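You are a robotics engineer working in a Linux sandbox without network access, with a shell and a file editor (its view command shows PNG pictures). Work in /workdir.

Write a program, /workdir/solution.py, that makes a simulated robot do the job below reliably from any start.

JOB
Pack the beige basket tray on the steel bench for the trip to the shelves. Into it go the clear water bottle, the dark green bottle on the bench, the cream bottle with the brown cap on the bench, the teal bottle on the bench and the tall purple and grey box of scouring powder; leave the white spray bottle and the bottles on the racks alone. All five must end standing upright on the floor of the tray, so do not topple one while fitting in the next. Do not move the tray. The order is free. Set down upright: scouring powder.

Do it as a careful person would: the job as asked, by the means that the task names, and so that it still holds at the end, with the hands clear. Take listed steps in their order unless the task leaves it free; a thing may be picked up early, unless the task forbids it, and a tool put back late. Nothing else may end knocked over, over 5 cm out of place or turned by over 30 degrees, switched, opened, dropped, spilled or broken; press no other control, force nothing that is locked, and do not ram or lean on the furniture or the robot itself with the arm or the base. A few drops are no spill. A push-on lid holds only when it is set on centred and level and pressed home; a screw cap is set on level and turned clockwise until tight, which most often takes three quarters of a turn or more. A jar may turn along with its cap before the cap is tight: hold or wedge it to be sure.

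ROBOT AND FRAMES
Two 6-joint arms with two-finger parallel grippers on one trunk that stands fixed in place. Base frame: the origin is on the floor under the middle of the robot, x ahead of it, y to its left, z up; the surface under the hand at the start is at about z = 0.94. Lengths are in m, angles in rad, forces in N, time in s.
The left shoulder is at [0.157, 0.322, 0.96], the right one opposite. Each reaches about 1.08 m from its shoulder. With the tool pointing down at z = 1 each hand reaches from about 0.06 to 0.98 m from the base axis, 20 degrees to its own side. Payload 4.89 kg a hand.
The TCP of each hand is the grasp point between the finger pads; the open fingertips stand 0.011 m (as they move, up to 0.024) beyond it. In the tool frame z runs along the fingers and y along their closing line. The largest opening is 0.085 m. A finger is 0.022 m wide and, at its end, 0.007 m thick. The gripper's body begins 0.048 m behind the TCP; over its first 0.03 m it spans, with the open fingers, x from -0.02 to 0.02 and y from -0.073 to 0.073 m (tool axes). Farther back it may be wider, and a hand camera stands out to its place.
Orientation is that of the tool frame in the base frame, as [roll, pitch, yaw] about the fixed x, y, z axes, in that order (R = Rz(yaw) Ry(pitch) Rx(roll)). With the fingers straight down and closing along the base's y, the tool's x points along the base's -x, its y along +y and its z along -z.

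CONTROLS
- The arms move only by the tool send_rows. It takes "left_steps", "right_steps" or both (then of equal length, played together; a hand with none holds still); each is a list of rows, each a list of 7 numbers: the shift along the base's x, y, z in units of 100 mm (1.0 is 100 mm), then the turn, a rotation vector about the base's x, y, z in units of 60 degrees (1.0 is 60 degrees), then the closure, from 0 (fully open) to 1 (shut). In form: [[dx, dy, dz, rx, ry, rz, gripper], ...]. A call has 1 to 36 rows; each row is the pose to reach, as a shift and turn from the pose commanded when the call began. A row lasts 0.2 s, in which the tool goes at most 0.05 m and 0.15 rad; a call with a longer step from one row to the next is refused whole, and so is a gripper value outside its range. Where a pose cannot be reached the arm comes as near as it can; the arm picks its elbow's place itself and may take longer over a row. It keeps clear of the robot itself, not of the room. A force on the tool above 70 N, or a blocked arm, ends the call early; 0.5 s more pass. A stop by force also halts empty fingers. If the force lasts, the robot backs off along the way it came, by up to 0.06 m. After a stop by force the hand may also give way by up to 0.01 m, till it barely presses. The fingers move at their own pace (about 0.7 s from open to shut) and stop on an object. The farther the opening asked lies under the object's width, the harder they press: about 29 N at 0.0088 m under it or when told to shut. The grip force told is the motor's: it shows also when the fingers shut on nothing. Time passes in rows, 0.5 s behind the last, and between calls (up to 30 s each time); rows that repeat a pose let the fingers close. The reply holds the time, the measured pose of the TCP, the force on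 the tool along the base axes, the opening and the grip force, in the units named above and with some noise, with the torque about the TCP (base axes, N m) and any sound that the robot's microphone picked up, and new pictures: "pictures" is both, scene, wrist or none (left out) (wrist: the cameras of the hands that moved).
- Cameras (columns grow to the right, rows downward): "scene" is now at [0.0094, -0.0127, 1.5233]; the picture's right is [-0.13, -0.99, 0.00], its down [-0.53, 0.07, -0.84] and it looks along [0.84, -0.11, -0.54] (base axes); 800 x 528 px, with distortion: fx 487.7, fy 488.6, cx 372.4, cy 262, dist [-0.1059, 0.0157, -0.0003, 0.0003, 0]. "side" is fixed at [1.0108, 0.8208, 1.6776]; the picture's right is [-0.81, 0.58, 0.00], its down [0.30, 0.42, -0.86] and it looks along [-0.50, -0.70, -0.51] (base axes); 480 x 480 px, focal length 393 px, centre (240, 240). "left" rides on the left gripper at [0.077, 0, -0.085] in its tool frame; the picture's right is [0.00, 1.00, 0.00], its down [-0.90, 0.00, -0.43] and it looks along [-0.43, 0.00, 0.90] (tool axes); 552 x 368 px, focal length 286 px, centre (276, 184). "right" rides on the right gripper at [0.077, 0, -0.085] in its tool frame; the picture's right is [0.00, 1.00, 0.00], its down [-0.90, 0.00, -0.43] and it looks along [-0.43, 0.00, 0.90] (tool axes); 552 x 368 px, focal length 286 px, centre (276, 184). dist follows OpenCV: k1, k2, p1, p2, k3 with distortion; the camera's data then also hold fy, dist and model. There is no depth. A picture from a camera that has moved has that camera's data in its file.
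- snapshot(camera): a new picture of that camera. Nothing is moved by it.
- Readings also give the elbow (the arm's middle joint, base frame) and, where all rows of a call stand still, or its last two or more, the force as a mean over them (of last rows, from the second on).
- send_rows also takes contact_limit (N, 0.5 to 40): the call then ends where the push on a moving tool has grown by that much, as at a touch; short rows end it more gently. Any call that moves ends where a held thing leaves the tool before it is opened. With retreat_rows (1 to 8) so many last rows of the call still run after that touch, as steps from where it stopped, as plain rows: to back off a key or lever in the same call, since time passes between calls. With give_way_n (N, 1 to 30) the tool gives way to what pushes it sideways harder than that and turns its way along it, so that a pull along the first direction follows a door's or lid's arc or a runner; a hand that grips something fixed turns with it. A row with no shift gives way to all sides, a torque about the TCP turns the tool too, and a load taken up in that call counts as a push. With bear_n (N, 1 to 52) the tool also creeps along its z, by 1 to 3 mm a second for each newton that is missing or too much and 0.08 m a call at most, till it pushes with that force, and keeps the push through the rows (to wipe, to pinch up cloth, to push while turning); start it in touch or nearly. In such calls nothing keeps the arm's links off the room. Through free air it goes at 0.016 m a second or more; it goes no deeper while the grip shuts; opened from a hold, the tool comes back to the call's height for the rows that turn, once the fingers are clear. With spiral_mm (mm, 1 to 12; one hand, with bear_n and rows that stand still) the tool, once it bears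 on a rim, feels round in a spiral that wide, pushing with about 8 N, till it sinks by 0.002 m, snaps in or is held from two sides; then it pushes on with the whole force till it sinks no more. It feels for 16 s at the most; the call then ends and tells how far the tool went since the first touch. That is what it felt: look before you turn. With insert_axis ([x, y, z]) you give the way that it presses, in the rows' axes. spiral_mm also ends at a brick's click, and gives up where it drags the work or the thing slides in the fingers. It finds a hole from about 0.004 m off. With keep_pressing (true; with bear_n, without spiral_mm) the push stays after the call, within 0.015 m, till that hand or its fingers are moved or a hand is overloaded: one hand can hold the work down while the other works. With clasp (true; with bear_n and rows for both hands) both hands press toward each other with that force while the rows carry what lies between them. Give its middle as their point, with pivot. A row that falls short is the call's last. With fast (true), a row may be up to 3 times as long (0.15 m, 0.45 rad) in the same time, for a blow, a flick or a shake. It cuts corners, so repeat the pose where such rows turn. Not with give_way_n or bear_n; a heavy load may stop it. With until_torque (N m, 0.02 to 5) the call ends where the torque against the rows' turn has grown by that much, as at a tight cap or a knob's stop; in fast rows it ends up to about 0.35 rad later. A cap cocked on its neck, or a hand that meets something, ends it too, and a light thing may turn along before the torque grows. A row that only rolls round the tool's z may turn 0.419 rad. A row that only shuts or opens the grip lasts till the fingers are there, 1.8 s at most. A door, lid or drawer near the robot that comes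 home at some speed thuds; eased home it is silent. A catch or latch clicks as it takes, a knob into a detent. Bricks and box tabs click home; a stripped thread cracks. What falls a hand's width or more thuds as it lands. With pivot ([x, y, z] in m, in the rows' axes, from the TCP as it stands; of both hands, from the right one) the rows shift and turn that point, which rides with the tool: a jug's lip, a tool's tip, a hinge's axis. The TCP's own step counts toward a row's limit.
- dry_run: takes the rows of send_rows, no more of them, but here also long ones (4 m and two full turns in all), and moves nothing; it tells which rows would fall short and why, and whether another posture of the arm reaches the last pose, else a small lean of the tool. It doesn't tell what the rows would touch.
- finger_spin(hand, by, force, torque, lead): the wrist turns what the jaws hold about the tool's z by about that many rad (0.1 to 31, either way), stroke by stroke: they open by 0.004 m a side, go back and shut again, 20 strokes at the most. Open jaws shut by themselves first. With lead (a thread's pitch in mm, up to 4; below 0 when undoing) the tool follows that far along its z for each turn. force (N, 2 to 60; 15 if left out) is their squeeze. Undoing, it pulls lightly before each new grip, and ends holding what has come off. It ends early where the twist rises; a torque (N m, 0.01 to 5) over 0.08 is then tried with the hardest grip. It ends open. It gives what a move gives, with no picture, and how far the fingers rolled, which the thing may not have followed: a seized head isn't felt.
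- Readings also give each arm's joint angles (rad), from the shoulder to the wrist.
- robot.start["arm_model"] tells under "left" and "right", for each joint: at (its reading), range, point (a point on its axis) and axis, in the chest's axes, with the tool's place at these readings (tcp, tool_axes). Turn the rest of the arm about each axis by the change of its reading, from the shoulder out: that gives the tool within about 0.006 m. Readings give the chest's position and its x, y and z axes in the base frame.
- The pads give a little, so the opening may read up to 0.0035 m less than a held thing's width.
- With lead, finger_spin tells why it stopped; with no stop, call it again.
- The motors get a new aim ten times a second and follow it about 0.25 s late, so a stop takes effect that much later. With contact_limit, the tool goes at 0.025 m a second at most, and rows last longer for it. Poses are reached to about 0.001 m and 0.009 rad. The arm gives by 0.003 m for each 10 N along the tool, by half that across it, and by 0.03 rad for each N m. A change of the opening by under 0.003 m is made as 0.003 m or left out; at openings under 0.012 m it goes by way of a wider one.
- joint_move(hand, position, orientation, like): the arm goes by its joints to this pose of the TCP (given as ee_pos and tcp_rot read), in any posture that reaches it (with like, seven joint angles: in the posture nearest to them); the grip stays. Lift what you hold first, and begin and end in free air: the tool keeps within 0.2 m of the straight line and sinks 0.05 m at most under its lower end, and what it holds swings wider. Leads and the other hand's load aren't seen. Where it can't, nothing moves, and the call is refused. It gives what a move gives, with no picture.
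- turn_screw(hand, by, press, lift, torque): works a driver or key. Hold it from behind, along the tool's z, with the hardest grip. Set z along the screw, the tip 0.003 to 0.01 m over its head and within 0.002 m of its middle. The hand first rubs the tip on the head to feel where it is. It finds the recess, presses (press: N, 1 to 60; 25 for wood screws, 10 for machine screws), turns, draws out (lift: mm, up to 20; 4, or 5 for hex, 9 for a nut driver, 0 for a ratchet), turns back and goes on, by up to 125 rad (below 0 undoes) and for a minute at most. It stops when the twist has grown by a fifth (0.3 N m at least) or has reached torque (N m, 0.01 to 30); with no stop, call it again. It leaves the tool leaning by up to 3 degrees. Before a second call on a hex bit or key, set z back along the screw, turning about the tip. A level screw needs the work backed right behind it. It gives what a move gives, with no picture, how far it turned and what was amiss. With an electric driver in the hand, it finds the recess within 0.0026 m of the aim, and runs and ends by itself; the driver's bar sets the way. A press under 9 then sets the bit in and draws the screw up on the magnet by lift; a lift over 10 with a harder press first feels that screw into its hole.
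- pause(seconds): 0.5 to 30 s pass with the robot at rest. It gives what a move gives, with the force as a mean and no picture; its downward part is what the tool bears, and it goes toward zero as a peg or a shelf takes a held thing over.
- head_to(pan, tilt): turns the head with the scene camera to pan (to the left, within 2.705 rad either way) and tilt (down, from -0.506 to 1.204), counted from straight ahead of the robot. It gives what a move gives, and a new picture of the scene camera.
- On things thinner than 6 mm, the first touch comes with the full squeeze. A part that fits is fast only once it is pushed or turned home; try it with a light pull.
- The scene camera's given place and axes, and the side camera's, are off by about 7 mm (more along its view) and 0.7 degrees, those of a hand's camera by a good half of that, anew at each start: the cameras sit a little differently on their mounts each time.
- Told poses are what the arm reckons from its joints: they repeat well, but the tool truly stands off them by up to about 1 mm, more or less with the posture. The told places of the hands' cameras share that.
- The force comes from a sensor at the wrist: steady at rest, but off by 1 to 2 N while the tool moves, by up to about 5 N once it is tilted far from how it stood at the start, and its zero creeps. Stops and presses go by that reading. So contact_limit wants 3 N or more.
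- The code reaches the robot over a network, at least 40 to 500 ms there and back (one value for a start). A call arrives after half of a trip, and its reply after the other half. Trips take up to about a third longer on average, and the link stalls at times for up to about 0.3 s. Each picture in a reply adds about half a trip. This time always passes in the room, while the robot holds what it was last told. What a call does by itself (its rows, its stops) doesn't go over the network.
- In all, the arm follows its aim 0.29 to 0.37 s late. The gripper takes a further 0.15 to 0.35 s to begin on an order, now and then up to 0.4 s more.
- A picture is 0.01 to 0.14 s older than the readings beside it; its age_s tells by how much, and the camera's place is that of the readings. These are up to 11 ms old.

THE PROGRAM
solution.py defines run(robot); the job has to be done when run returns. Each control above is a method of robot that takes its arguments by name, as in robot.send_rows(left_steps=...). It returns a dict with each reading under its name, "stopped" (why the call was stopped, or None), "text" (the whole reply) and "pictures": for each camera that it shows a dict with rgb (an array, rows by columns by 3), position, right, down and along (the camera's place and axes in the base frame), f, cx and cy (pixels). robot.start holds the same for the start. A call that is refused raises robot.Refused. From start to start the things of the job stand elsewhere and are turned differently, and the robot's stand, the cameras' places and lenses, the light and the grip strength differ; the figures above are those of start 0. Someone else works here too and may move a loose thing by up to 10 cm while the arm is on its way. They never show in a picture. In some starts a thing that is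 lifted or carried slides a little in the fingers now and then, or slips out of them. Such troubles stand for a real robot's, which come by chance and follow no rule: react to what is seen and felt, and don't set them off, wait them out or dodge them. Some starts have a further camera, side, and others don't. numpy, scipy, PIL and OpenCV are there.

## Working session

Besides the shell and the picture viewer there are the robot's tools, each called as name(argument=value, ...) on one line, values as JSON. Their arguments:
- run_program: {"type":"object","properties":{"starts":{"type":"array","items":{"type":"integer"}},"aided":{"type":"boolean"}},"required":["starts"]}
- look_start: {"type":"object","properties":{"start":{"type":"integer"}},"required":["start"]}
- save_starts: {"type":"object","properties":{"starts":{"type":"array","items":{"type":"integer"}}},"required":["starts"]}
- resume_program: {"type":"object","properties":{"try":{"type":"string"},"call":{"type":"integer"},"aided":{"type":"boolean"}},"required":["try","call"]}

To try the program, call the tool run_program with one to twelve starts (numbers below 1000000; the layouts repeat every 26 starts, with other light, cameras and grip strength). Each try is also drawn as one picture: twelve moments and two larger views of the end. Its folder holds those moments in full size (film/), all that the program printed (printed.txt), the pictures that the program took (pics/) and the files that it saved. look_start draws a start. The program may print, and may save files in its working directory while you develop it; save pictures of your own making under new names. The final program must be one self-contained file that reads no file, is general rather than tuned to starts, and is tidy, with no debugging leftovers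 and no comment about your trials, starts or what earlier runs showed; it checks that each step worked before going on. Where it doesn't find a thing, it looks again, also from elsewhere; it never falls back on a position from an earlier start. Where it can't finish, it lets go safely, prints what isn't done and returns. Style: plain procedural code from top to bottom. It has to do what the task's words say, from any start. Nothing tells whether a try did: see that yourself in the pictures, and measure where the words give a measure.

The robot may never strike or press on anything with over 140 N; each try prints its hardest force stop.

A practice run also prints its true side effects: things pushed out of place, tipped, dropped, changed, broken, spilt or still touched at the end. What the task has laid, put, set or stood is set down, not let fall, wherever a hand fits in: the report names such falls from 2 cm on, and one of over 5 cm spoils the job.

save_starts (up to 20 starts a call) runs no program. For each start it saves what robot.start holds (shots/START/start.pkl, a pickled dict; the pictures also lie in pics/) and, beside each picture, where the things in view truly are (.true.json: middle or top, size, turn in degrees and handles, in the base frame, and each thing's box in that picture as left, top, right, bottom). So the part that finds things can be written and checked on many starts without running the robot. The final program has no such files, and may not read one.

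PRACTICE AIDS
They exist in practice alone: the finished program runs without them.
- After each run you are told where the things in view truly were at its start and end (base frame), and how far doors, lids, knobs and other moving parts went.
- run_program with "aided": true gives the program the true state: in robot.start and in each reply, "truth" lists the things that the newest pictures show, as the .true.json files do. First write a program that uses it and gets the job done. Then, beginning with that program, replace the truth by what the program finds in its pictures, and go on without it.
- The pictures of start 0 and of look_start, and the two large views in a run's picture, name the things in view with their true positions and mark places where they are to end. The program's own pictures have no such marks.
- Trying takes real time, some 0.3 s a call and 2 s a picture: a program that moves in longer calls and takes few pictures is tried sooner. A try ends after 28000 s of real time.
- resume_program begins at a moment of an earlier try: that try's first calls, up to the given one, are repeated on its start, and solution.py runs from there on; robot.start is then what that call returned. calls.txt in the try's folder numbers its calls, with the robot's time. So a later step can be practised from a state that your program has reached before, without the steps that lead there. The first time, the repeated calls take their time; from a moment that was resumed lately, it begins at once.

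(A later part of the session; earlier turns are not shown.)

View /workdir/runs/008_start0/film.png

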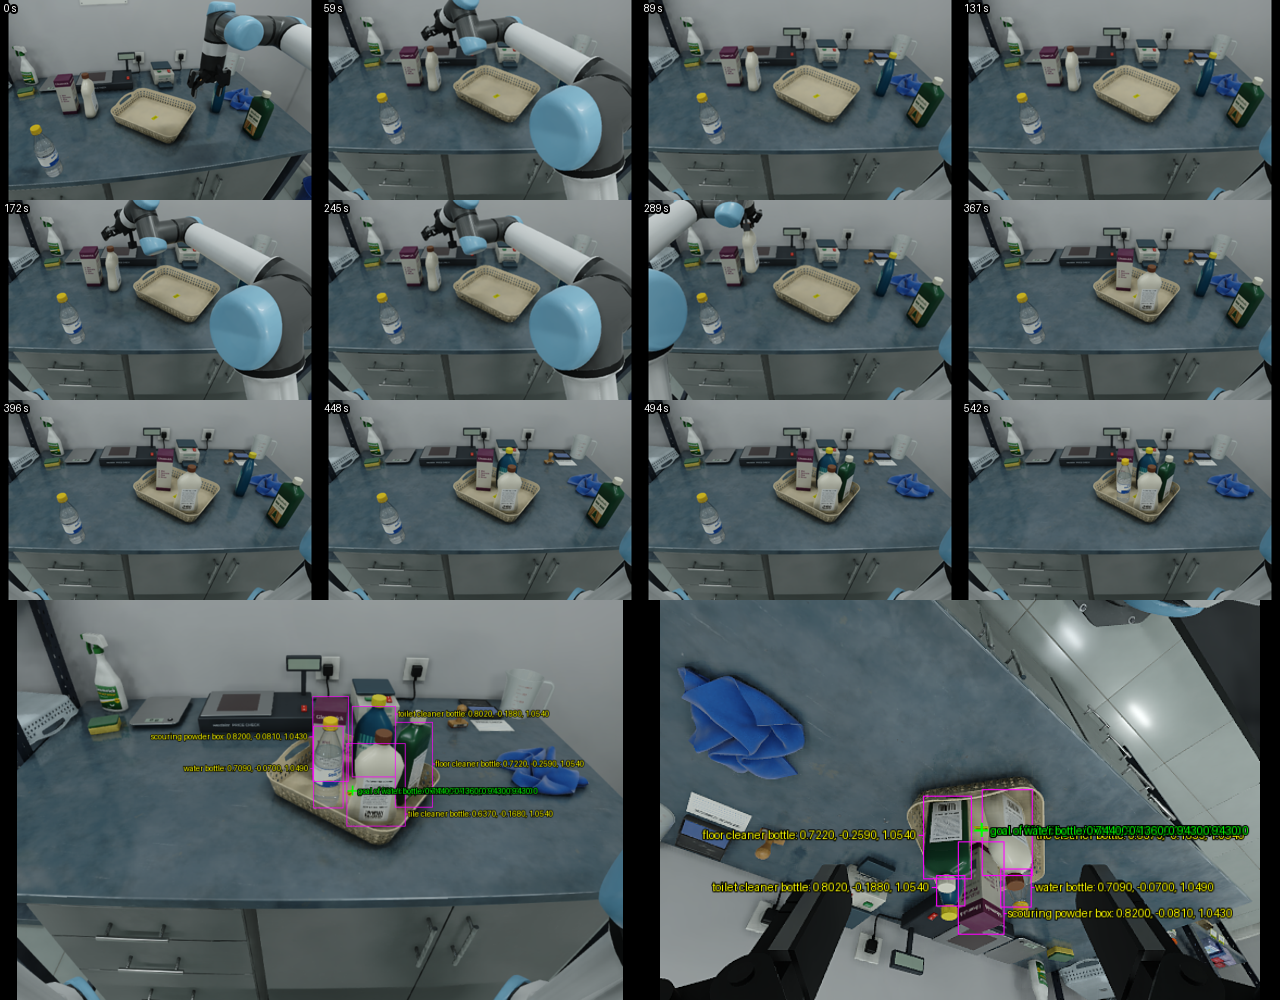

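```bash
cd /workdir && wc -l src/*.py && cat src/a_head.py src/b_arm.py
```

```text
  143 src/a_head.py
   73 src/b_arm.py
  298 src/c_see.py
  282 src/d_plan.py
  265 src/e_run.py
   33 src/z_dbg.py
 1094 total
"""Stands four bottles and a box upright in the tray on the bench.

The pose of a thing is (x, y, yaw, lean, heading, rise): where its middle is, how it is turned, how far
its axis leans and toward where, and how far its lowest point is above the bench.
The pose of a hand is (x, y, z, azimuth, tilt): its closing line stays level, and the fingers point
tilt away from straight down, toward the azimuth.
"""
from types import SimpleNamespace

import cv2
import numpy as np
from scipy.optimize import least_squares, minimize
from scipy.spatial import cKDTree
from scipy.spatial.transform import Rotation

UP = np.array([0.0, 0.0, 1.0])
BENCH = 0.94
MIDDLE = 0.11
TRAY_FLOOR = np.array([0.147, 0.117])
FLOOR_RISE = 0.003
THINGS = ('cream', 'box', 'teal', 'green', 'water')
RANDOM = np.random.default_rng(1)

# Outlines in mm: how square the cross-section is, then (height, half length, half width) from foot to top.
CAP = [(206, 13, 13), (206, 16, 16), (225, 16, 16)]
OUTLINES = {
    'box': (60, [(0, 37.5, 37.5), (200, 37.5, 37.5)]),
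    'cream': (2.8, [(0, 47, 23), (8, 53, 25.5), (32, 55.5, 27), (97, 41.5, 25), (155, 50, 26.5), (176, 42, 24),
                    (195, 18, 16), (200, 14, 13)] + CAP),
    'teal': (2.8, [(0, 39, 20.5), (6, 42, 22), (50, 47, 24.5), (90, 49.5, 25.5), (130, 48.5, 25), (153, 43.5, 23),
                   (168, 34, 20.5), (183, 23.5, 17), (198, 14.5, 13.5)] + CAP),
    'green': (4.5, [(0, 41, 21), (6, 43.5, 23), (168, 43.5, 23), (185, 39, 22), (194, 22, 16), (199, 14, 13.5)] + CAP),
    'water': (2, [(0, 26, 26), (10, 32, 32), (133, 32, 32), (183, 15.5, 15.5), (186, 13, 13), (197, 13, 13),
                  (197, 15.5, 15.5), (216, 15.5, 15.5)]),
    'tray': (9, [(0, 160, 129), (60, 177, 147)]),
}

# Colours as (warmth, tint, lightness) in log units, counted from the bench's: mean and spread.
COLOURS = {
    'bench': ((-0.03, 0.0, -0.05), (0.1, 0.03, 0.25)),
    'dark': ((0.15, 0.02, -1.1), (0.2, 0.08, 0.35)),
    'blue': ((-0.9, 0.12, -0.1), (0.3, 0.08, 0.4)),
    'pale': ((0.29, 0.015, 0.35), (0.07, 0.025, 0.28)),
    'beige': ((0.46, -0.02, 0.15), (0.06, 0.03, 0.42)),
    'brown': ((0.92, 0.11, -0.55), (0.17, 0.05, 0.3)),
    'purple': ((0.37, 0.5, -0.55), (0.13, 0.15, 0.45)),
    'teal': ((-0.88, -0.24, -0.78), (0.27, 0.1, 0.3)),
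    'green': ((-0.15, -0.44, -1.05), (0.16, 0.13, 0.35)),
    'yellow': ((1.55, -0.5, 0.1), (0.35, 0.16, 0.3)),
}
# A material's weight, and how much each colour speaks for it; colours that are not named count -1.
MATERIALS = {
    'tray': (1, {'beige': 1, 'yellow': 1, 'pale': -0.2, 'dark': -0.5}),
    'cream': (0.8, {'pale': 1, 'beige': -0.1, 'brown': 0}),
    'white': (0.8, {'pale': 1, 'beige': -0.3}),
    'label': (0.7, {'pale': 1, 'blue': 1, 'beige': -0.5, 'bench': -0.7}),
    'print': (0.25, {'pale': 1, 'beige': 0.5, 'brown': 0.5, 'green': 1, 'teal': 1, 'dark': 0}),
    'clear': (0.2, {'pale': 1, 'bench': 0.3, 'beige': 0.3, 'dark': 0, 'blue': 0, 'yellow': 0}),
    'card': (0.8, {'pale': 1, 'beige': -0.3, 'purple': -0.5}),
    'band': (1, {'purple': 1, 'pale': 0.5}),
    'purple': (1.5, {'purple': 1}),
    'brown': (2.5, {'brown': 1}),
    'yellow': (2.5, {'yellow': 1}),
    'teal': (1, {'teal': 1, 'yellow': 0}),
    'green': (1, {'green': 1, 'pale': -0.7}),
}
WEIGHTS = np.float32([weight for weight, _ in MATERIALS.values()])


# ---------------------------------------------------------------- shapes

def materials(name, points):
    """The material of each point (mm) on a thing's surface."""
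    x, _, z = np.abs(points.T)
    if name == 'tray':
        return np.full(len(z), 'tray')
    if name == 'box':
        return np.select([z > 199.9, (z > 166) | (z < 16)], ['purple', 'band'], 'card')
    if name == 'water':
        return np.select([z >= 197, (z > 62) & (z < 112)], ['yellow', 'label'], 'clear')
    cap = {'cream': 'brown', 'teal': 'yellow', 'green': 'white'}[name]
    return np.select([z >= 206, (x < 32.5) & (z > 18) & (z < 134)], [cap, 'print'], name)


def surface(name, count):
    """Points spread over a thing's surface, about its middle, with normal, area and material."""
    power, outline = OUTLINES[name]
    outline = np.array([(0, 0.01, 0.01)] + outline + [(outline[-1][0], 0.01, 0.01)])
    run = np.r_[0, np.cumsum(np.linalg.norm(np.diff(outline[:, :2], axis=0), axis=1))]
    z, a, b = (np.interp(np.linspace(0, run[-1], 400), run, column)[:, None] for column in outline.T)
    angle = np.linspace(0, 2 * np.pi, 361)
    power = np.where((z > 196) & (name != 'box'), 2, power)
    radius = (np.abs(np.cos(angle)) ** power + np.abs(np.sin(angle)) ** power) ** (-1 / power)
    grid = np.stack([a * radius * np.cos(angle), b * radius * np.sin(angle), z + 0 * radius], -1)
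    if name == 'tray':
        grid[..., 2] *= 1 + 0.27 * np.clip((80 - np.abs(grid[..., 1])) / 30, 0, 1)  # the handles
    points = (grid[1:, 1:] + grid[:-1, :-1]).reshape(-1, 3) / 2
    normals = np.cross(grid[:-1, 1:] - grid[1:, :-1], grid[1:, 1:] - grid[:-1, :-1]).reshape(-1, 3) / 2
    area = np.linalg.norm(normals, axis=1)
    weight = area * np.where(points[:, 2] > 196, 1 if name == 'box' else 4, 1)
    jitter = np.arange(count) * 0.618034 % 1
    pick = np.searchsorted(np.cumsum(weight) / weight.sum(), (np.arange(count) + jitter) / count)
    return SimpleNamespace(
        points=np.float32(points[pick] / 1000 - MIDDLE * UP), normals=np.float32(normals[pick] / area[pick, None]),
        area=np.float32(area[pick] / weight[pick] * weight.sum() / count / 1e6),
        material=np.array([list(MATERIALS).index(m) for m in materials(name, points[pick])]))


COARSE = {name: surface(name, 300) for name in OUTLINES}
MEDIUM = {name: surface(name, 1500) for name in OUTLINES}
FINE = {name: surface(name, 4000) for name in OUTLINES}


def wrap(angle, period=2 * np.pi):
    return (angle + period / 2) % period - period / 2


def combinations(*values):
    """Every combination of the given values, one to a row."""
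    return np.stack(np.meshgrid(*values, indexing='ij'), -1).reshape(-1, len(values)).astype(float)


def thing_frames(name, poses):
    """Middles and rotation matrices of a thing at these poses."""
    x, y, yaw, lean, heading, rise = np.reshape(poses, (-1, 6)).T
    turns = Rotation.from_rotvec(np.c_[-np.sin(heading), np.cos(heading), 0 * lean] * lean[:, None])
    turns = (turns * Rotation.from_rotvec(yaw[:, None] * UP)).as_matrix()
    return np.c_[x, y, BENCH + rise - (turns[:, 2] @ COARSE[name].points.T).min(1)], turns


def thing_points(name, poses, detail=FINE):
    middles, turns = thing_frames(name, poses)
    points = detail[name].points @ turns.transpose(0, 2, 1) + middles[:, None]
    return points.reshape(*np.shape(poses)[:-1], -1, 3)


def tray_margin(tray, points):
    """How far a set of points stays inside the flat part of the tray's floor, seen from above."""
    axes = np.array([[np.cos(tray[2]), -np.sin(tray[2])], [np.sin(tray[2]), np.cos(tray[2])]])
    beyond = np.abs((points[..., :2] - tray[:2]) @ axes) - TRAY_FLOOR + 0.03
    return (0.03 - np.linalg.norm(np.maximum(beyond, 0), axis=-1) - np.minimum(beyond.max(-1), 0)).min(-1)


# ---------------------------------------------------------------- arms

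SIDE = {'left': -1, 'right': 1}
ARM_BASE = np.array([0.06, -0.42, 0.96])
UPPER_ARM, FOREARM, WRIST_1, WRIST_2, WRIST_3 = 0.425, 0.392, 0.134, 0.1, 0.242
JOINT_LOW = np.array([-2.0, -0.75, 0.36, -0.3, 0.5, -2.9])
JOINT_HIGH = np.array([2.0, 1.4, 2.4, 3.5, 2.4, 2.9])
OPEN = 0.085


def tool_axes(poses):
    """The tool's x, y and z, as columns, at these hand poses."""
    azimuth, tilt = poses[..., 3], poses[..., 4]
    ahead = np.stack([np.cos(azimuth), np.sin(azimuth), 0 * tilt], -1)
    along = np.sin(tilt)[..., None] * ahead - np.cos(tilt)[..., None] * UP
    across = np.cross(UP, ahead)
    return np.stack([np.cross(across, along), across, along], -1)


def arm_posture(hand, poses):
    """Joint angles, and balls (centres, radii) that cover the arm's links, at these hand poses."""
    mirror = np.array([1, SIDE[hand], 1])
    axes = tool_axes(poses)
    x, z = axes[..., 0] * mirror, axes[..., 2] * mirror
    wrist = poses[..., :3] * mirror - ARM_BASE - WRIST_3 * z
    swing = np.arctan2(wrist[..., 1], wrist[..., 0])
    swing -= np.arcsin(np.minimum(WRIST_1 / np.hypot(wrist[..., 0], wrist[..., 1]), 1))
    out = np.stack([np.cos(swing), np.sin(swing), 0 * swing], -1)
    side = np.cross(UP, out)
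    pitch = np.arctan2(-(z * out).sum(-1), -z[..., 2])
    link = np.cos(pitch)[..., None] * out - np.sin(pitch)[..., None] * UP
    knuckle = wrist - WRIST_2 * link
    reach, height = (knuckle * out).sum(-1), knuckle[..., 2]
    bend = np.arccos(np.clip((reach ** 2 + height ** 2 - UPPER_ARM ** 2 - FOREARM ** 2) / (2 * UPPER_ARM * FOREARM), -1, 1))
    lift = np.arctan2(reach, height) - np.arctan2(FOREARM * np.sin(bend), UPPER_ARM + FOREARM * np.cos(bend))
    joints = np.stack([swing, lift, bend, lift + bend - pitch, np.arccos(np.clip((z * side).sum(-1), -1, 1)),
                       np.arctan2((np.cross(x, link) * z).sum(-1), -(link * x).sum(-1))], -1)
    elbow = UPPER_ARM * (np.sin(lift)[..., None] * out + np.cos(lift)[..., None] * UP)
    forearm_end = knuckle - WRIST_1 * side
    links = [(0.5 * elbow + 0.138 * side, elbow + 0.138 * side, 4, 0.06), (elbow + 0.17 * side, elbow, 4, 0.066),
             (elbow, forearm_end, 10, 0.048), (forearm_end - 0.025 * side, knuckle, 4, 0.048),
             (knuckle - 0.025 * link, wrist, 4, 0.048), (wrist - 0.025 * z, wrist + 0.125 * z, 5, 0.048)]
    centres = np.concatenate([np.linspace(a, b, count, axis=-2) for a, b, count, _ in links], -2)
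    return joints, (centres + ARM_BASE) * mirror, np.concatenate([[radius] * count for _, _, count, radius in links])


def in_reach(hand, poses):
    joints = arm_posture(hand, poses)[0]
    return ((joints > JOINT_LOW) & (joints < JOINT_HIGH)).all(-1)


def fingertip(opening):
    """How far the fingertips stand beyond the TCP."""
    return np.interp(opening, (0.03, 0.06, OPEN), (0.0237, 0.0195, 0.011))


def robot_balls(hand, poses, opening):
    """Balls (centres, radii) that cover the hand, its camera and the arm."""
    tip, half = fingertip(opening), opening / 2
    finger = [(x, half + 0.006, tip - back, 0.007) for x in (-0.005, 0.005) for back in (0.006, 0.018, 0.03)]
    finger += [(0, half + 0.014, tip - 0.046, 0.016), (0, 0.034 + 0.47 * half, -0.063, 0.021), (0, 0.025, -0.072, 0.023)]
    body = [(0.08, 0, -0.095, 0.022), (0.05, 0, -0.11, 0.018), (-0.05, 0, -0.1, 0.033), (0, 0, -0.1, 0.042)]
    balls = np.vstack([finger, np.multiply(finger, (1, -1, 1, 1)), body])
    centres = poses[..., None, :3] + balls[:, :3] @ np.swapaxes(tool_axes(poses), -1, -2)
    _, arm_centres, arm_radii = arm_posture(hand, poses)
    return np.concatenate([centres, arm_centres], -2), np.r_[balls[:, 3], arm_radii]


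def measured_pose(reply, hand):
    axes = Rotation.from_euler('xyz', reply[hand + '_tcp_rot']).as_matrix()
    return np.r_[reply[hand + '_ee_pos'], np.arctan2(-axes[0, 1], axes[1, 1]), np.arctan2(-axes[2, 0], -axes[2, 2])]
```

```bash
cd /workdir && cat src/c_see.py
```

```text
# ---------------------------------------------------------------- seeing

GOOD_MATCH = 0.42


def to_pixels(view, points):
    """Columns and rows of points given in the camera's axes."""
    depth = np.maximum(points[..., 2], 0.01)
    x, y = points[..., 0] / depth, points[..., 1] / depth
    square = np.minimum(x * x + y * y, 2)
    gain = 1 + square * (view.dist[0] + square * view.dist[1])
    return view.cx + view.fx * gain * x, view.cy + view.fy * gain * y


def project(view, points):
    return to_pixels(view, (points - view.position) @ view.axes.T)


def sample(image, columns, rows):
    return cv2.remap(image, np.float32(np.atleast_2d(columns)), np.float32(np.atleast_2d(rows)), cv2.INTER_LINEAR)


def shifted(view, error):
    """The view with its camera shifted and turned, in its own axes."""
    return SimpleNamespace(**{**vars(view), 'position': view.position + error[:3] @ view.axes,
                              'axes': Rotation.from_rotvec(error[3:]).as_matrix().T @ view.axes})


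def climb(score, start, spread, rounds=9, count=80):
    """The best parameters near start, by sampling around the best so far, and their score."""
    free = np.asarray(spread) > 0
    best = np.array(start, float)
    middle, cover = best[free], np.diag(np.asarray(spread)[free] ** 2)
    for _ in range(rounds):
        tries = np.tile(best, (count, 1))
        tries[1, free] = middle
        tries[2:, free] = middle + RANDOM.standard_normal((count - 2, free.sum())) @ np.linalg.cholesky(cover).T
        scores = score(tries)
        order = np.argsort(-scores)
        best, leaders = tries[order[0]], tries[order[:count // 7]][:, free]
        cover = 0.15 * cover + 0.85 * (leaders - middle).T @ (leaders - middle) / len(leaders)
        middle = leaders.mean(0)
    return best, scores.max()


def raw_view(picture):
    logs = np.log(cv2.GaussianBlur(np.float32(picture['rgb']), (0, 0), 0.6) + 10)
    red, green, blue = logs.transpose(2, 0, 1)
    return SimpleNamespace(
        position=np.array(picture['position']), axes=np.array([picture[k] for k in ('right', 'down', 'along')]),
        fx=picture['f'], fy=picture.get('fy', picture['f']), cx=picture['cx'], cy=picture['cy'],
        dist=[float(k) for k in picture.get('dist', (0, 0))], size=red.shape,
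        colours=np.stack([red - blue, (red + blue) / 2 - green, logs.mean(-1)], -1))


def bench_colour(view):
    """The commonest colour where the bench is."""
    spots = combinations(np.arange(0.4, 1.0, 0.01), np.arange(-0.6, 0.6, 0.01), BENCH)
    colours = sample(view.colours, *project(view, spots))[0]
    colours = colours[colours[:, 2] > 3.7]
    middle = np.median(colours[colours[:, 0] < np.percentile(colours[:, 0], 70)], axis=0)
    return np.median(colours[(np.abs(colours - middle) < (0.15, 0.06, 0.4)).all(1)], axis=0)


def mount_error(hand, replies):
    """How far a hand's camera sits off its told place, from the outlines of the two dark, open pads."""
    corners = np.array([(-0.011, -0.0265), (-0.011, 0.011), (0.011, 0.011), (0.011, -0.0265)])
    edge = np.vstack([np.linspace(a, b, 32)[4:-4] for a, b in zip(corners, corners[1:])])
    outward = np.repeat([(-1, 0), (0, 1), (1, 0)], 24, axis=0)
    pads = np.array([[np.insert(edge + outward * step, 1, side * OPEN / 2, axis=1) for side in (-1, 1)]
                     for step in (0.0012, -0.0012)]).reshape(-1, 3)
    seen = []
    for reply in replies:
        view = raw_view(reply['pictures'][hand])
        points = Rotation.from_euler('xyz', reply[hand + '_tcp_rot']).apply(pads) + reply[hand + '_ee_pos']
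        seen.append((view, view.colours[..., 2].copy(), (points - view.position) @ view.axes.T))

    def score(shifts):
        outside, inside = np.split(np.array([sample(lightness, *to_pixels(view, points - shifts[:, None]))
                                             for view, lightness, points in seen]), 2, axis=2)
        return np.tanh((outside - inside) * 1.2).mean((0, 2))

    shifts = combinations(*[np.arange(-15, 16) * 0.001] * 3)
    return np.r_[climb(score, shifts[score(shifts).argmax()], [0.0006] * 3)[0], 0, 0, 0]


def hull_mask(view, points):
    """The pixels within the outline of these points."""
    mask = np.zeros(view.size, np.uint8)
    points = points[(points - view.position) @ view.axes[2] > 0.02]
    if len(points):
        cv2.fillConvexPoly(mask, cv2.convexHull(np.int32(np.round(np.c_[project(view, points)]))), 1)
    return cv2.dilate(mask, np.ones((5, 5), np.uint8)) > 0


def robot_mask(view, camera, reply):
    """The pixels that the robot's own arms and fingers cover."""
    mask = np.zeros(view.size, np.uint8)
    for hand in SIDE:
        pose, opening = measured_pose(reply, hand), reply[hand + '_width']
        if hand == camera:
            tip, half = fingertip(opening), opening / 2
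            pad = np.vstack([combinations((-0.011, 0.011), (half, half + 0.009), tip),
                             combinations((-0.012, 0.014), (half, half + 0.024), tip - 0.045)])
            link = combinations((-0.018, 0.018), (half - 0.003, half + 0.03, 0.09), (tip - 0.047, -0.065))
            for part in (pad, link, pad * (1, -1, 1), link * (1, -1, 1)):
                mask |= hull_mask(view, part @ tool_axes(pose).T + pose[:3])
            continue
        centres, radii = robot_balls(hand, pose, opening)
        centres = (centres - view.position) @ view.axes.T
        for column, row, depth, radius in zip(*to_pixels(view, centres), centres[:, 2], radii):
            if depth > radius:
                cv2.circle(mask, (int(column), int(row)), int(1.25 * view.fx * (radius + 0.004) / depth), 1, -1)
    return mask > 0


def evidence_maps(view, bench):
    """For each material, a map of how much each pixel speaks for it; the last map is all ones."""
    odds = []
    for mean, spread in COLOURS.values():
        scaled = cv2.transform(view.colours, np.c_[np.eye(3), -(bench + mean)] / np.array(spread)[:, None])
        odds.append((1 + cv2.transform(scaled * scaled, np.ones((1, 3)) / 8)) ** -5.5 / np.prod(spread) ** 0.5)
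    odds = np.float32(odds) / (np.float32(odds).sum(0) + 0.002)
    votes = np.float32([[votes.get(colour, -1) for colour in COLOURS] for _, votes in MATERIALS.values()])
    return np.vstack([np.tensordot(votes + 0.3, odds, 1) - 0.3, np.ones_like(odds[:1])])


def make_views(cell, reply):
    """The reply's pictures, with their cameras' errors taken out, ready for matching."""
    views = []
    for camera, picture in reply['pictures'].items():
        if camera in cell.errors:
            view = shifted(raw_view(picture), cell.errors[camera])
            view.camera, view.robot = camera, robot_mask(view, camera, reply)
            view.evidence = evidence_maps(view, cell.bench[camera])
            views.append(view)
    return views


def sights(cell, name, views, pose=None, slack=0):
    """The views, each with its evidence as one tall image, neutral where the thing at this pose is hidden.

    With slack, a colour counts that many pixels beyond where it shows."""
    result = []
    for view in views:
        hidden = view.robot.copy()
        hidden[[0, 1, -2, -1]] = True
        for other, other_pose in cell.poses.items():
            if pose is not None and other not in (name, 'tray'):
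                ranges = [np.linalg.norm(p[:2] - view.position[:2]) for p in (other_pose, pose)]
                if name == 'tray' or ranges[0] < ranges[1]:
                    hidden |= hull_mask(view, thing_points(other, other_pose, COARSE))
        maps = cv2.dilate(view.evidence.reshape(-1, view.size[1]), np.ones((2 * slack + 1,) * 2))
        maps = (maps.reshape(-1, *view.size) * ~hidden).reshape(maps.shape)
        result.append((view, cv2.GaussianBlur(maps, (0, 0), 0.7 + slack / 2)))
    return result


def match(shape, middles, turns, view, maps):
    """For each placing of a shape and each material: the evidence under it, its pixels, and those in sight."""
    turns = np.float32(view.axes @ turns).transpose(0, 2, 1)
    points = shape.points @ turns + np.float32((middles - view.position) @ view.axes.T)[:, None]
    facing = np.maximum(-np.einsum('kij,kij->ki', shape.normals @ turns, points), 0)
    pixels = facing * shape.area * view.fx ** 2 / np.maximum(points[..., 2], 0.05) ** 3
    columns, rows = to_pixels(view, points)
    columns[(rows < 0) | (rows > view.size[0] - 1)] = -9
    parts = np.eye(len(MATERIALS), dtype=np.float32)[shape.material]
    evidence = sample(maps, columns, rows + np.float32(shape.material * view.size[0]))
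    in_sight = sample(maps, columns, rows + len(MATERIALS) * view.size[0])
    return np.array([evidence * pixels, pixels, in_sight * pixels]) @ parts


def likeness(name, poses, seen, detail=FINE):
    """For each pose: how well it explains the pictures, that as a share of the most possible, and its share in sight."""
    frames = thing_frames(name, poses)
    evidence, pixels, in_sight = np.stack([match(detail[name], *frames, *sight) for sight in seen], 1)
    weight = WEIGHTS / np.sqrt(pixels + 40)
    score = (evidence * weight).sum((0, 2))
    result = np.array([score, score / (1 + (in_sight * weight).sum((0, 2))), (in_sight.sum(2) / pixels.sum(2)).max(0)])
    return result if np.ndim(poses) > 1 else result[:, 0]


def fit(name, pose, seen, spread, detail=FINE):
    """The pose near this one whose outline fits the pictures best; spread is in m and rad."""
    def score(poses):
        frames = thing_frames(name, poses)
        return sum(match(detail[name], *frames, *sight)[0] @ WEIGHTS for sight in seen)

    shift, turn = spread
    lean = turn / 3 * (pose[3] > 0)
    return climb(score, pose, [shift, shift, turn * {'tray': 0.15, 'water': 0}.get(name, 1), lean, lean, 0])[0]


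def search(cell, name, views, fallen):
    """The likeliest pose of a thing anywhere on the bench, among the upright or the fallen ones."""
    xs, ys = np.arange(0.3, 1.16, 0.018), np.arange(-0.8, 0.8, 0.018)
    yaws = {'water': [0], 'box': [0, 0.8], 'tray': np.arange(8) * np.pi / 8}.get(name, np.arange(4) * np.pi / 4)
    if fallen:
        poses = combinations(xs[::2], ys[::2], [0] if name in ('box', 'water') else [0, np.pi / 2], (0.6, 1.1, np.pi / 2),
                             np.arange(16) * np.pi / 8, 0)
        poses[:, 2] += poses[:, 4]
    else:
        poses = combinations(xs, ys, yaws, 0, 0, 0)
    seen = sights(cell, name, views, slack=2)
    scores = np.concatenate([likeness(name, part, seen, COARSE)[0] for part in np.array_split(poses, len(poses) // 300)])
    found = []
    for _ in range(6 if fallen else 3):
        pose = poses[scores.argmax()]
        near = np.linalg.norm(poses[:, :2] - pose[:2], axis=1) < 0.06
        scores[near & (np.abs(wrap(poses[:, 4] - pose[4])) < 0.5) & (poses[:, 3] == pose[3])] = -np.inf
        spread = [0.012, 0.012, 0.25, 0.15 * fallen, 0.15 * fallen, 0]
        found.append(climb(lambda tries: likeness(name, tries, seen, COARSE)[0], pose, spread, 6))
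    return max(found, key=lambda pair: pair[1])[0]


def locate(cell, name, views):
    """Where a thing is, standing or fallen, and how well that explains the pictures; None if it isn't seen."""
    best, best_score = None, 0
    for fallen in (False,) if name == 'tray' else (False, True):
        pose = search(cell, name, views, fallen)
        pose = fit(name, pose, sights(cell, name, views, pose), (0.005, 0.15))
        if pose[3] < 0.12:
            pose[3] = 0
        score, quality, share = likeness(name, pose, sights(cell, name, views, pose))
        log('   locate', name, fallen, np.round(pose, 3), f'{score:.0f} q{quality:.2f} s{share:.2f}')  #DBG
        if quality > GOOD_MATCH and share > 0.3 and score > 1.15 * best_score:
            best, best_score = pose, score
            if quality > 0.6:
                break
    return best, best_score


def update(cell, views, focus=None):
    """Checks each thing against new views and refines the one in focus; tells whether something has changed."""
    changed = False
    names = [name for name in cell.poses if name != cell.held]
    matches = {name: likeness(name, cell.poses[name], sights(cell, name, views, cell.poses[name])) for name in names}
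    log('  look', [v.camera for v in views], ' '.join(f'{n} q{m[1]:.2f}/{m[2]:.2f}' for n, m in matches.items()))  #DBG
    for name in sorted(names, key=lambda name: matches[name][1]):
        pose = cell.poses[name]
        seen = sights(cell, name, views, pose)
        score, quality, share = likeness(name, pose, seen)
        if share < 0.3:
            continue
        near = fit(name, pose, seen, (0.005, 0.12), FINE if name == focus else MEDIUM)
        near_score, near_quality, _ = likeness(name, near, seen)
        shift = np.linalg.norm(near[:2] - pose[:2])
        if near_quality > GOOD_MATCH and (name == focus or near_score > 1.15 * score and near_quality > quality + 0.08):
            log('   refit', name, np.round((near - pose) * 1000), f'q{near_quality:.2f}')  #DBG
            cell.poses[name] = near
            changed |= shift > (0.015 if name == focus else 0.006)
        elif quality < 0.3:
            found, found_score = locate(cell, name, views)
            if found is not None and found_score > 1.3 * score:
                cell.poses[name], changed = found, True
            elif quality < 0.1:
                log('   LOST', name)  #DBG
                del cell.poses[name]
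                changed = True
    check(cell)  #DBG
    return changed


def camera_error(camera, values):
    """Six free values as a camera's error; a hand's camera only turns about the pads, which it is set by."""
    if camera == 'scene':
        return values * (0.005, 0.005, 0.009, 0.01, 0.01, 0.01)
    turn = values[3:] * 0.006
    return np.r_[np.cross((0, 0.035, 0.105), turn), turn]


def calibrate(cell, views):
    """Corrects the cameras and the things' places so that all the views agree."""
    cameras, names, marks = list(cell.errors), list(cell.poses), []
    for view in views:
        for name, pose in cell.poses.items():
            seen = sights(cell, name, [view], pose)
            if likeness(name, pose, seen)[2] > 0.6:
                own = fit(name, pose, seen, (0.007, 0), MEDIUM)
                if likeness(name, own, seen)[1] > GOOD_MATCH:
                    height = {'water': 0.2, 'tray': 0.04}.get(name, 0.14) + BENCH
                    marks.append((view, names.index(name), height, np.ravel(project(view, np.r_[own[:2], height]))))
    places = np.array([cell.poses[name][:2] for name in names])

    def misfit(values):
        errors = dict(zip(cameras, map(camera_error, cameras, values[:18].reshape(3, 6))))
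        moved = places + values[18:].reshape(-1, 2) * 0.03
        return np.concatenate([np.ravel(project(shifted(view, errors[view.camera]), np.r_[moved[k], height])) - pixel
                               for view, k, height, pixel in marks] + [0.6 * values])

    values = least_squares(misfit, np.zeros(18 + places.size), loss='soft_l1', f_scale=0.7).x
    for camera, part in zip(cameras, values[:18].reshape(3, 6)):
        cell.errors[camera] = cell.errors[camera] + camera_error(camera, part)
        for view in views:
            if view.camera == camera:
                vars(view).update(vars(shifted(view, camera_error(camera, part))))
    for name, step in zip(names, values[18:].reshape(-1, 2)):
        cell.poses[name][:2] += step * 0.03
```

```bash
cd /workdir && cat src/d_plan.py
```

```text
# ---------------------------------------------------------------- planning

RELEASE = {name: OPEN if name == 'box' else 0.06 for name in THINGS}
WIDTH = {name: 0.075 if name == 'box' else 0.032 for name in THINGS}
LOW_CARRY, HIGH_CARRY, CLEAR_HEIGHT = 0.11, 0.265, 1.24


def park_pose(hand):
    return np.array([0.4, -0.5 * SIDE[hand], 1.42, 0.7 * SIDE[hand], 0.3])


def obstacles(cell, without=None):
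    walls = np.abs(FINE['tray'].normals[:, 2]) < 0.6
    return cKDTree(np.vstack([thing_points(name, pose)[walls if name == 'tray' else ...]
                              for name, pose in cell.poses.items() if name != without]))


def gaps(tree, centres, radii=0.0):
    """The least distance from each set of balls to the obstacles, as far as it matters."""
    radii = np.broadcast_to(radii, centres.shape[:-1])
    near = centres[..., 2] - radii < tree.maxes[2] + 0.05
    result = np.full(radii.shape, 0.05)
    result[near] = tree.query(centres[near], distance_upper_bound=0.05 + radii.max())[0] - radii[near]
    return np.minimum(result.min(-1), 0.05)


def risk(gap):
    return np.where(gap > 0.003, 30 * np.exp(-np.maximum(gap, 0) / 0.006), np.inf)


def hand_cost(hand, tree, paths, opening):
    """The cost of each sequence of hand poses: infinite where it is out of reach or touches something."""
    cost = np.full(len(paths), np.inf)
    joints = arm_posture(hand, paths)[0]
    good = ((joints > JOINT_LOW) & (joints < JOINT_HIGH)).all((1, 2))
    if good.any():
        centres, radii = robot_balls(hand, paths[good], opening)
        above_bench = (centres[..., 2] - radii).min((1, 2)) - BENCH
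        strain = 4 * np.maximum(0.6 - joints[good, :, 2], 0) + (joints[good, :, 4] - np.pi / 2) ** 2
        cost[good] = risk(gaps(tree, centres, radii).min(1)) + risk(above_bench + 0.008) / 4 + strain.max(1)
    return cost


def between(waypoints, count):
    """Poses along straight legs through the waypoints (second last axis), count to a leg."""
    legs = np.linspace(waypoints[..., :-1, :], waypoints[..., 1:, :], count + 1, axis=-2)[..., 1:, :]
    return np.concatenate([waypoints[..., :1, :], legs.reshape(*legs.shape[:-3], -1, legs.shape[-1])], -2)


def grip_poses(name, pose, azimuths, tilts):
    """Hand poses that take a bottle by its cap or the box by its top, as deep as the fingers' links allow."""
    (middle,), (turn,) = thing_frames(name, pose)
    grips = np.stack(np.broadcast_arrays(0.0, 0.0, 0.0, azimuths, tilts), -1)
    along = tool_axes(grips)[..., 2]
    if name == 'box':
        slant = np.arccos(np.clip(-along @ turn[:, 2], 0.2, 1))
        back = 0.012 * np.sin(slant)
        height = 0.2 - (0.033 + back - 0.0375 * np.sin(slant)) / np.cos(slant)
    else:
        back, height = np.full(along.shape[:-1], 0.0095), np.full(along.shape[:-1], 0.207 if name == 'water' else 0.216)
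    grips[..., :3] = middle + (height - MIDDLE)[..., None] * turn[:, 2] - back[..., None] * along
    return grips


def hover_poses(grips):
    """Where the hand stands just before it closes in on these grips, and just after it has left them."""
    poses = grips.copy()
    poses[..., :3] += 0.035 * UP - 0.07 * tool_axes(grips)[..., 2]
    return poses


def carrying(name, start, grip, poses):
    """The hand poses that bring a thing, taken at start with this grip, to these poses."""
    (middle,), (turn,) = thing_frames(name, start)
    middles, turns = thing_frames(name, poses)
    flat = poses.reshape(-1, 6)
    tilts = grip[4] + np.cos(grip[3] - start[4]) * (start[3] - flat[:, 3])
    places = middles + turns @ ((grip[:3] - middle) @ turn)
    return np.c_[places, grip[3] + flat[:, 2] - start[2], tilts].reshape(*poses.shape[:-1], 5)


def grip_options(cell, name, tree):
    """The usable grips of a thing as (cost, hand, hand pose), the best first."""
    pose, options = cell.poses[name], []
    for hand in SIDE:
        outward = np.arctan2(pose[1] - ARM_BASE[1] * SIDE[hand], pose[0] - ARM_BASE[0])
        if pose[3] > 0:
            azimuths, tilts = combinations(outward + wrap(pose[4] - outward + np.array([0, np.pi])), np.arange(-1.2, 1.3, 0.15)).T
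            upright_tilts = np.abs(tilts + np.cos(azimuths - pose[4]) * pose[3])
            cost = np.where(upright_tilts < (1.15 if name == 'box' else 1.6), upright_tilts ** 2, np.inf)
        elif name == 'box':
            azimuths, tilts = combinations(outward + wrap(pose[2] - outward + np.arange(4) * np.pi / 2), np.arange(0, 1.15, 0.1)).T
            cost = 4 * tilts
        else:
            azimuths, tilts = combinations(outward + np.arange(-5, 6) * 0.25, np.arange(0, 1.35, 0.1)).T
            cost = 2 * (tilts - 0.3) ** 2
        grips = grip_poses(name, pose, azimuths, tilts)
        paths = between(np.stack([grips, hover_poses(grips)], 1), 4)
        cost += hand_cost(hand, tree, paths, OPEN) + 0.3 * (azimuths - outward) ** 2
        if pose[3] == 0:
            lifted = grips + (0, 0, LOW_CARRY, 0, 0)
            cost[~in_reach(hand, lifted)] = np.inf
        options += [(c, hand, grip) for c, grip in zip(cost, grips) if np.isfinite(c)]
    return sorted(options, key=lambda option: option[0])


def is_packed(cell, name):
    pose = cell.poses.get(name)
    if pose is None or pose[3] > 0 or pose[5] > FLOOR_RISE:
        return False
    return tray_margin(cell.poses['tray'], thing_points(name, pose, COARSE)) > -0.012


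def footprint(name):
    """Four discs (centres, radius) that cover a thing seen from above."""
    if name == 'box':
        return combinations((-0.021, 0.021), (-0.021, 0.021)), 0.022
    length, width = np.max(OUTLINES[name][1], axis=0)[1:] / 1000
    return np.linspace((width - length, 0), (length - width, 0), 4), width + 0.001


def tray_layouts(cell):
    """Arrangements of all that isn't packed yet, as (cost, {name: pose}), the best first.

    Each thing gets room all round and a free way in from where it stands."""
    tray = cell.poses['tray']
    names = [name for name in THINGS if name in cell.poses and (is_packed(cell, name) or cell.poses[name][3] == 0)]
    free = np.array([not is_packed(cell, name) for name in names])
    now = np.array([cell.poses[name][:3] for name in names])
    centres, radii = map(np.array, zip(*map(footprint, names)))
    periods = np.array([np.pi / 2 if name == 'box' else np.pi for name in names])
    others = ~np.eye(len(names), dtype=bool)[:, None, :, None]

    def cost(values):
        spots = now.copy()
        spots[free] = values.reshape(-1, 3) * (0.02, 0.02, 0.5)
        cos, sin = np.cos(spots[:, 2:]), np.sin(spots[:, 2:])
        discs = spots[:, None, :2] + centres * cos[..., None] + centres[..., ::-1] * (-1, 1) * sin[..., None]
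        way = now[:, :2] - spots[:, :2]
        length = np.linalg.norm(way, axis=1)
        total = 2 * length.sum() + 0.2 * (np.sin((spots[:, 2] - now[:, 2]) * np.pi / periods) ** 2).sum()
        for back, weight in ((0, 3), (0.04, 1), (0.08, 1), (0.12, 1)):
            coming = discs + (way * (back / (length + 1e-6))[:, None])[:, None]
            gap = np.linalg.norm(coming[:, :, None, None] - discs, axis=-1) - radii[:, None, None, None] - radii[:, None]
            total += weight * (np.logaddexp(0, (0.016 - gap) / 0.007) * others)[free].sum() / 2
        margin = tray_margin(tray, discs[:, :, None]) - radii[:, None]
        return total + 3 * np.logaddexp(0, (0.004 - margin[free]) / 0.003).sum()

    layouts = []
    bearings = np.arctan2(*(now[free, :2] - tray[:2]).T[::-1])
    for scatter in np.linspace(0, 1.5, 10):
        angles = bearings + scatter * RANDOM.standard_normal(len(bearings))
        first = np.c_[tray[0] + 0.08 * np.cos(angles), tray[1] + 0.08 * np.sin(angles), angles]
        result = minimize(cost, (first / (0.02, 0.02, 0.5)).ravel(), method='L-BFGS-B', options={'maxiter': 40})
        spots = result.x.reshape(-1, 3) * (0.02, 0.02, 0.5)
        layouts.append((result.fun, dict(zip(np.array(names)[free], spots))))
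    return sorted(layouts, key=lambda layout: layout[0])


def tray_spots(cell, name, tree, spot):
    """The thing's poses at this spot, turned every way that keeps its outline, with their costs."""
    pose = cell.poses[name]
    period = {'box': np.pi / 2, 'water': 0.4}.get(name, np.pi)
    yaws = pose[2] + wrap(spot[2] - pose[2], period) + period * np.arange(-3, 4)
    spots = np.array([(spot[0], spot[1], yaw, 0, pose[4], FLOOR_RISE) for yaw in yaws])
    points = thing_points(name, spots, COARSE)
    return spots, risk(gaps(tree, points)) + risk(tray_margin(cell.poses['tray'], points) + 0.012)


def ending_cost(name, hand, tree, start, grip, ends):
    """The cost of letting go of the thing at each of these poses and drawing back."""
    grips = carrying(name, start, grip, ends)
    paths = between(np.stack([grips, hover_poses(grips)], 1), 3)
    return hand_cost(hand, tree, paths, RELEASE[name]) + 0.3 * (ends[:, 2] - start[2]) ** 2


def route_cost(name, hand, tree, start, grip, paths):
    """The cost of moving the held thing along each of these paths."""
    cost = hand_cost(hand, tree, carrying(name, start, grip, paths), WIDTH[name])
    good = np.isfinite(cost)
    if good.any():
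        cost[good] += risk(gaps(tree, thing_points(name, paths[good], COARSE)[..., ::3, :]).min(1) - 0.003)
    return cost + 2 * np.linalg.norm(np.diff(paths[..., :2], axis=1), axis=-1).sum(1)


def plan_carry(name, hand, tree, start, grip, spots, spot_costs):
    """The best way to the tray as (cost, waypoints of the thing): up, across or round the others, and down."""
    costs = spot_costs + ending_cost(name, hand, tree, start, grip, spots)
    steps = np.arange(-3, 4) * 0.05
    detours = np.vstack([combinations(steps, steps, LOW_CARRY), combinations(steps[1::2], steps[1::2], HIGH_CARRY)])
    best = (np.inf, None)
    for k in np.argsort(costs)[:2]:
        if costs[k] + 1 >= best[0]:
            break
        routes = np.tile([start, start, (start + spots[k]) / 2, spots[k], spots[k]], (len(detours), 1, 1))
        routes[:, 2, :2] += detours[:, :2]
        routes[:, 1:4, 5] = detours[:, 2:]
        low, high = min(start[0], spots[k, 0], 0.45) - 0.001, max(start[0], spots[k, 0], 0.9)
        routes = routes[(routes[:, 2, 0] >= low) & (routes[:, 2, 0] <= high)]
        cost = costs[k] + 5 * (routes[:, 1, 5] > LOW_CARRY) + route_cost(name, hand, tree, start, grip, between(routes[:, 1:4], 9))
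        if cost.min() < best[0]:
            best = (cost.min(), routes[cost.argmin()])
    return best


def plan_raise(cell, name, hand, tree, grip):
    """The best way to stand a fallen thing up on its foot, as (cost, poses of the thing along the way)."""
    start = cell.poses[name]
    ahead = np.array([np.cos(start[4]), np.sin(start[4])])
    along, aside, turn = combinations(np.arange(-0.15, 0.11, 0.03), (-0.04, 0, 0.04), np.arange(-3, 4) * 0.45).T
    ends = np.c_[start[:2] + along[:, None] * ahead + aside[:, None] * (-ahead[1], ahead[0]),
                 start[2] + turn, 0 * turn, start[4] + turn, 0 * turn]
    points = thing_points(name, ends, COARSE)
    ends[tray_margin(cell.poses['tray'], points) > 0, 5] = FLOOR_RISE
    costs = ending_cost(name, hand, tree, start, grip, ends) + risk(gaps(tree, points[:, ::2]))
    costs += 12 * np.hypot(along + MIDDLE * np.sin(start[3]), aside) + 100 * np.maximum(0.42 - ends[:, 0], 0)
    order = np.argsort(costs)[:25]
    share = np.linspace(0, 1, 13)[:, None]
    paths = start + (ends[order, None] - start) * np.where(np.isin(np.arange(6), (3, 5)), share, share ** 2)
    paths[:, 1:, 5] += 0.004
    costs = costs[order] + route_cost(name, hand, tree, start, grip, paths[:, 4:]) \
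        + hand_cost(hand, tree, carrying(name, start, grip, paths[:, :4]), WIDTH[name])
    return costs.min(), np.vstack([paths[costs.argmin()], ends[order[costs.argmin()]]])


def plan_move(cell, name, spot=None, options=None):
    """The best way to handle a thing next: into the tray if it stands, onto its foot if it doesn't."""
    tree, start = obstacles(cell, name), cell.poses[name]
    options = options or grip_options(cell, name, tree)
    spots = tray_spots(cell, name, tree, spot) if start[3] == 0 else None
    best, tried = SimpleNamespace(cost=np.inf), []
    for cost, hand, grip in options:
        if cost + 1.5 >= best.cost or len(tried) >= (8 if np.isfinite(best.cost) else 25):
            break
        if spots and any(h == hand and np.abs(g[3:] - grip[3:]).max() < 0.26 for h, g in tried):
            continue
        tried.append((hand, grip))
        more, path = plan_carry(name, hand, tree, start, grip, *spots) if spots else plan_raise(cell, name, hand, tree, grip)
        if cost + more < best.cost:
            best = SimpleNamespace(cost=cost + more, name=name, hand=hand, start=start.copy(), grip=grip, path=path)
    return best


def plan_packing(cell):
    """The moves that pack all the standing things, in the best order and arrangement that is found."""
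    best_cost, best_moves, tried = np.inf, [], []
    for total, layout in tray_layouts(cell):
        places = np.array([spot[:2] for spot in layout.values()])
        if total + 3 * len(layout) >= best_cost or any(np.abs(places - other).max() < 0.02 for other in tried):
            continue
        tried.append(places)
        ahead, moves, left = SimpleNamespace(poses=dict(cell.poses)), [], list(layout)
        while left and total < best_cost:
            choices = []
            for name in left:
                choices.append(plan_move(ahead, name, layout[name]))
                if choices[-1].cost < 8:
                    break
            move = min(choices, key=lambda choice: choice.cost)
            if not np.isfinite(move.cost):
                break
            moves.append(move)
            left.remove(move.name)
            ahead.poses[move.name] = move.path[-1]
            total += move.cost
        if total + 200 * len(left) < best_cost:
            best_cost, best_moves = total + 200 * len(left), moves
    return best_moves


def plan_transit(cell, hand, goal):
    """Waypoints that bring the empty hand to this pose over the things, or None."""
    start = measured_pose(cell.reply, hand)
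    rises = combinations((0, 0.08, -0.08), (0, 0.08, 0.16, -0.08), (0, 0.3, -0.3))
    routes = np.tile([start, start, (start + goal) / 2, goal, goal], (len(rises), 1, 1))
    routes[:, 1:4, 2] = np.maximum(routes[:, 1:4, 2], CLEAR_HEIGHT - 0.02)
    routes[:, 2, [0, 2, 4]] += rises
    paths = between(routes, 8)
    costs = hand_cost(hand, obstacles(cell), paths[:, 9:], OPEN) + np.abs(rises) @ (5, 5, 1)
    return routes[costs.argmin(), 1:] if np.isfinite(costs.min()) else None
```

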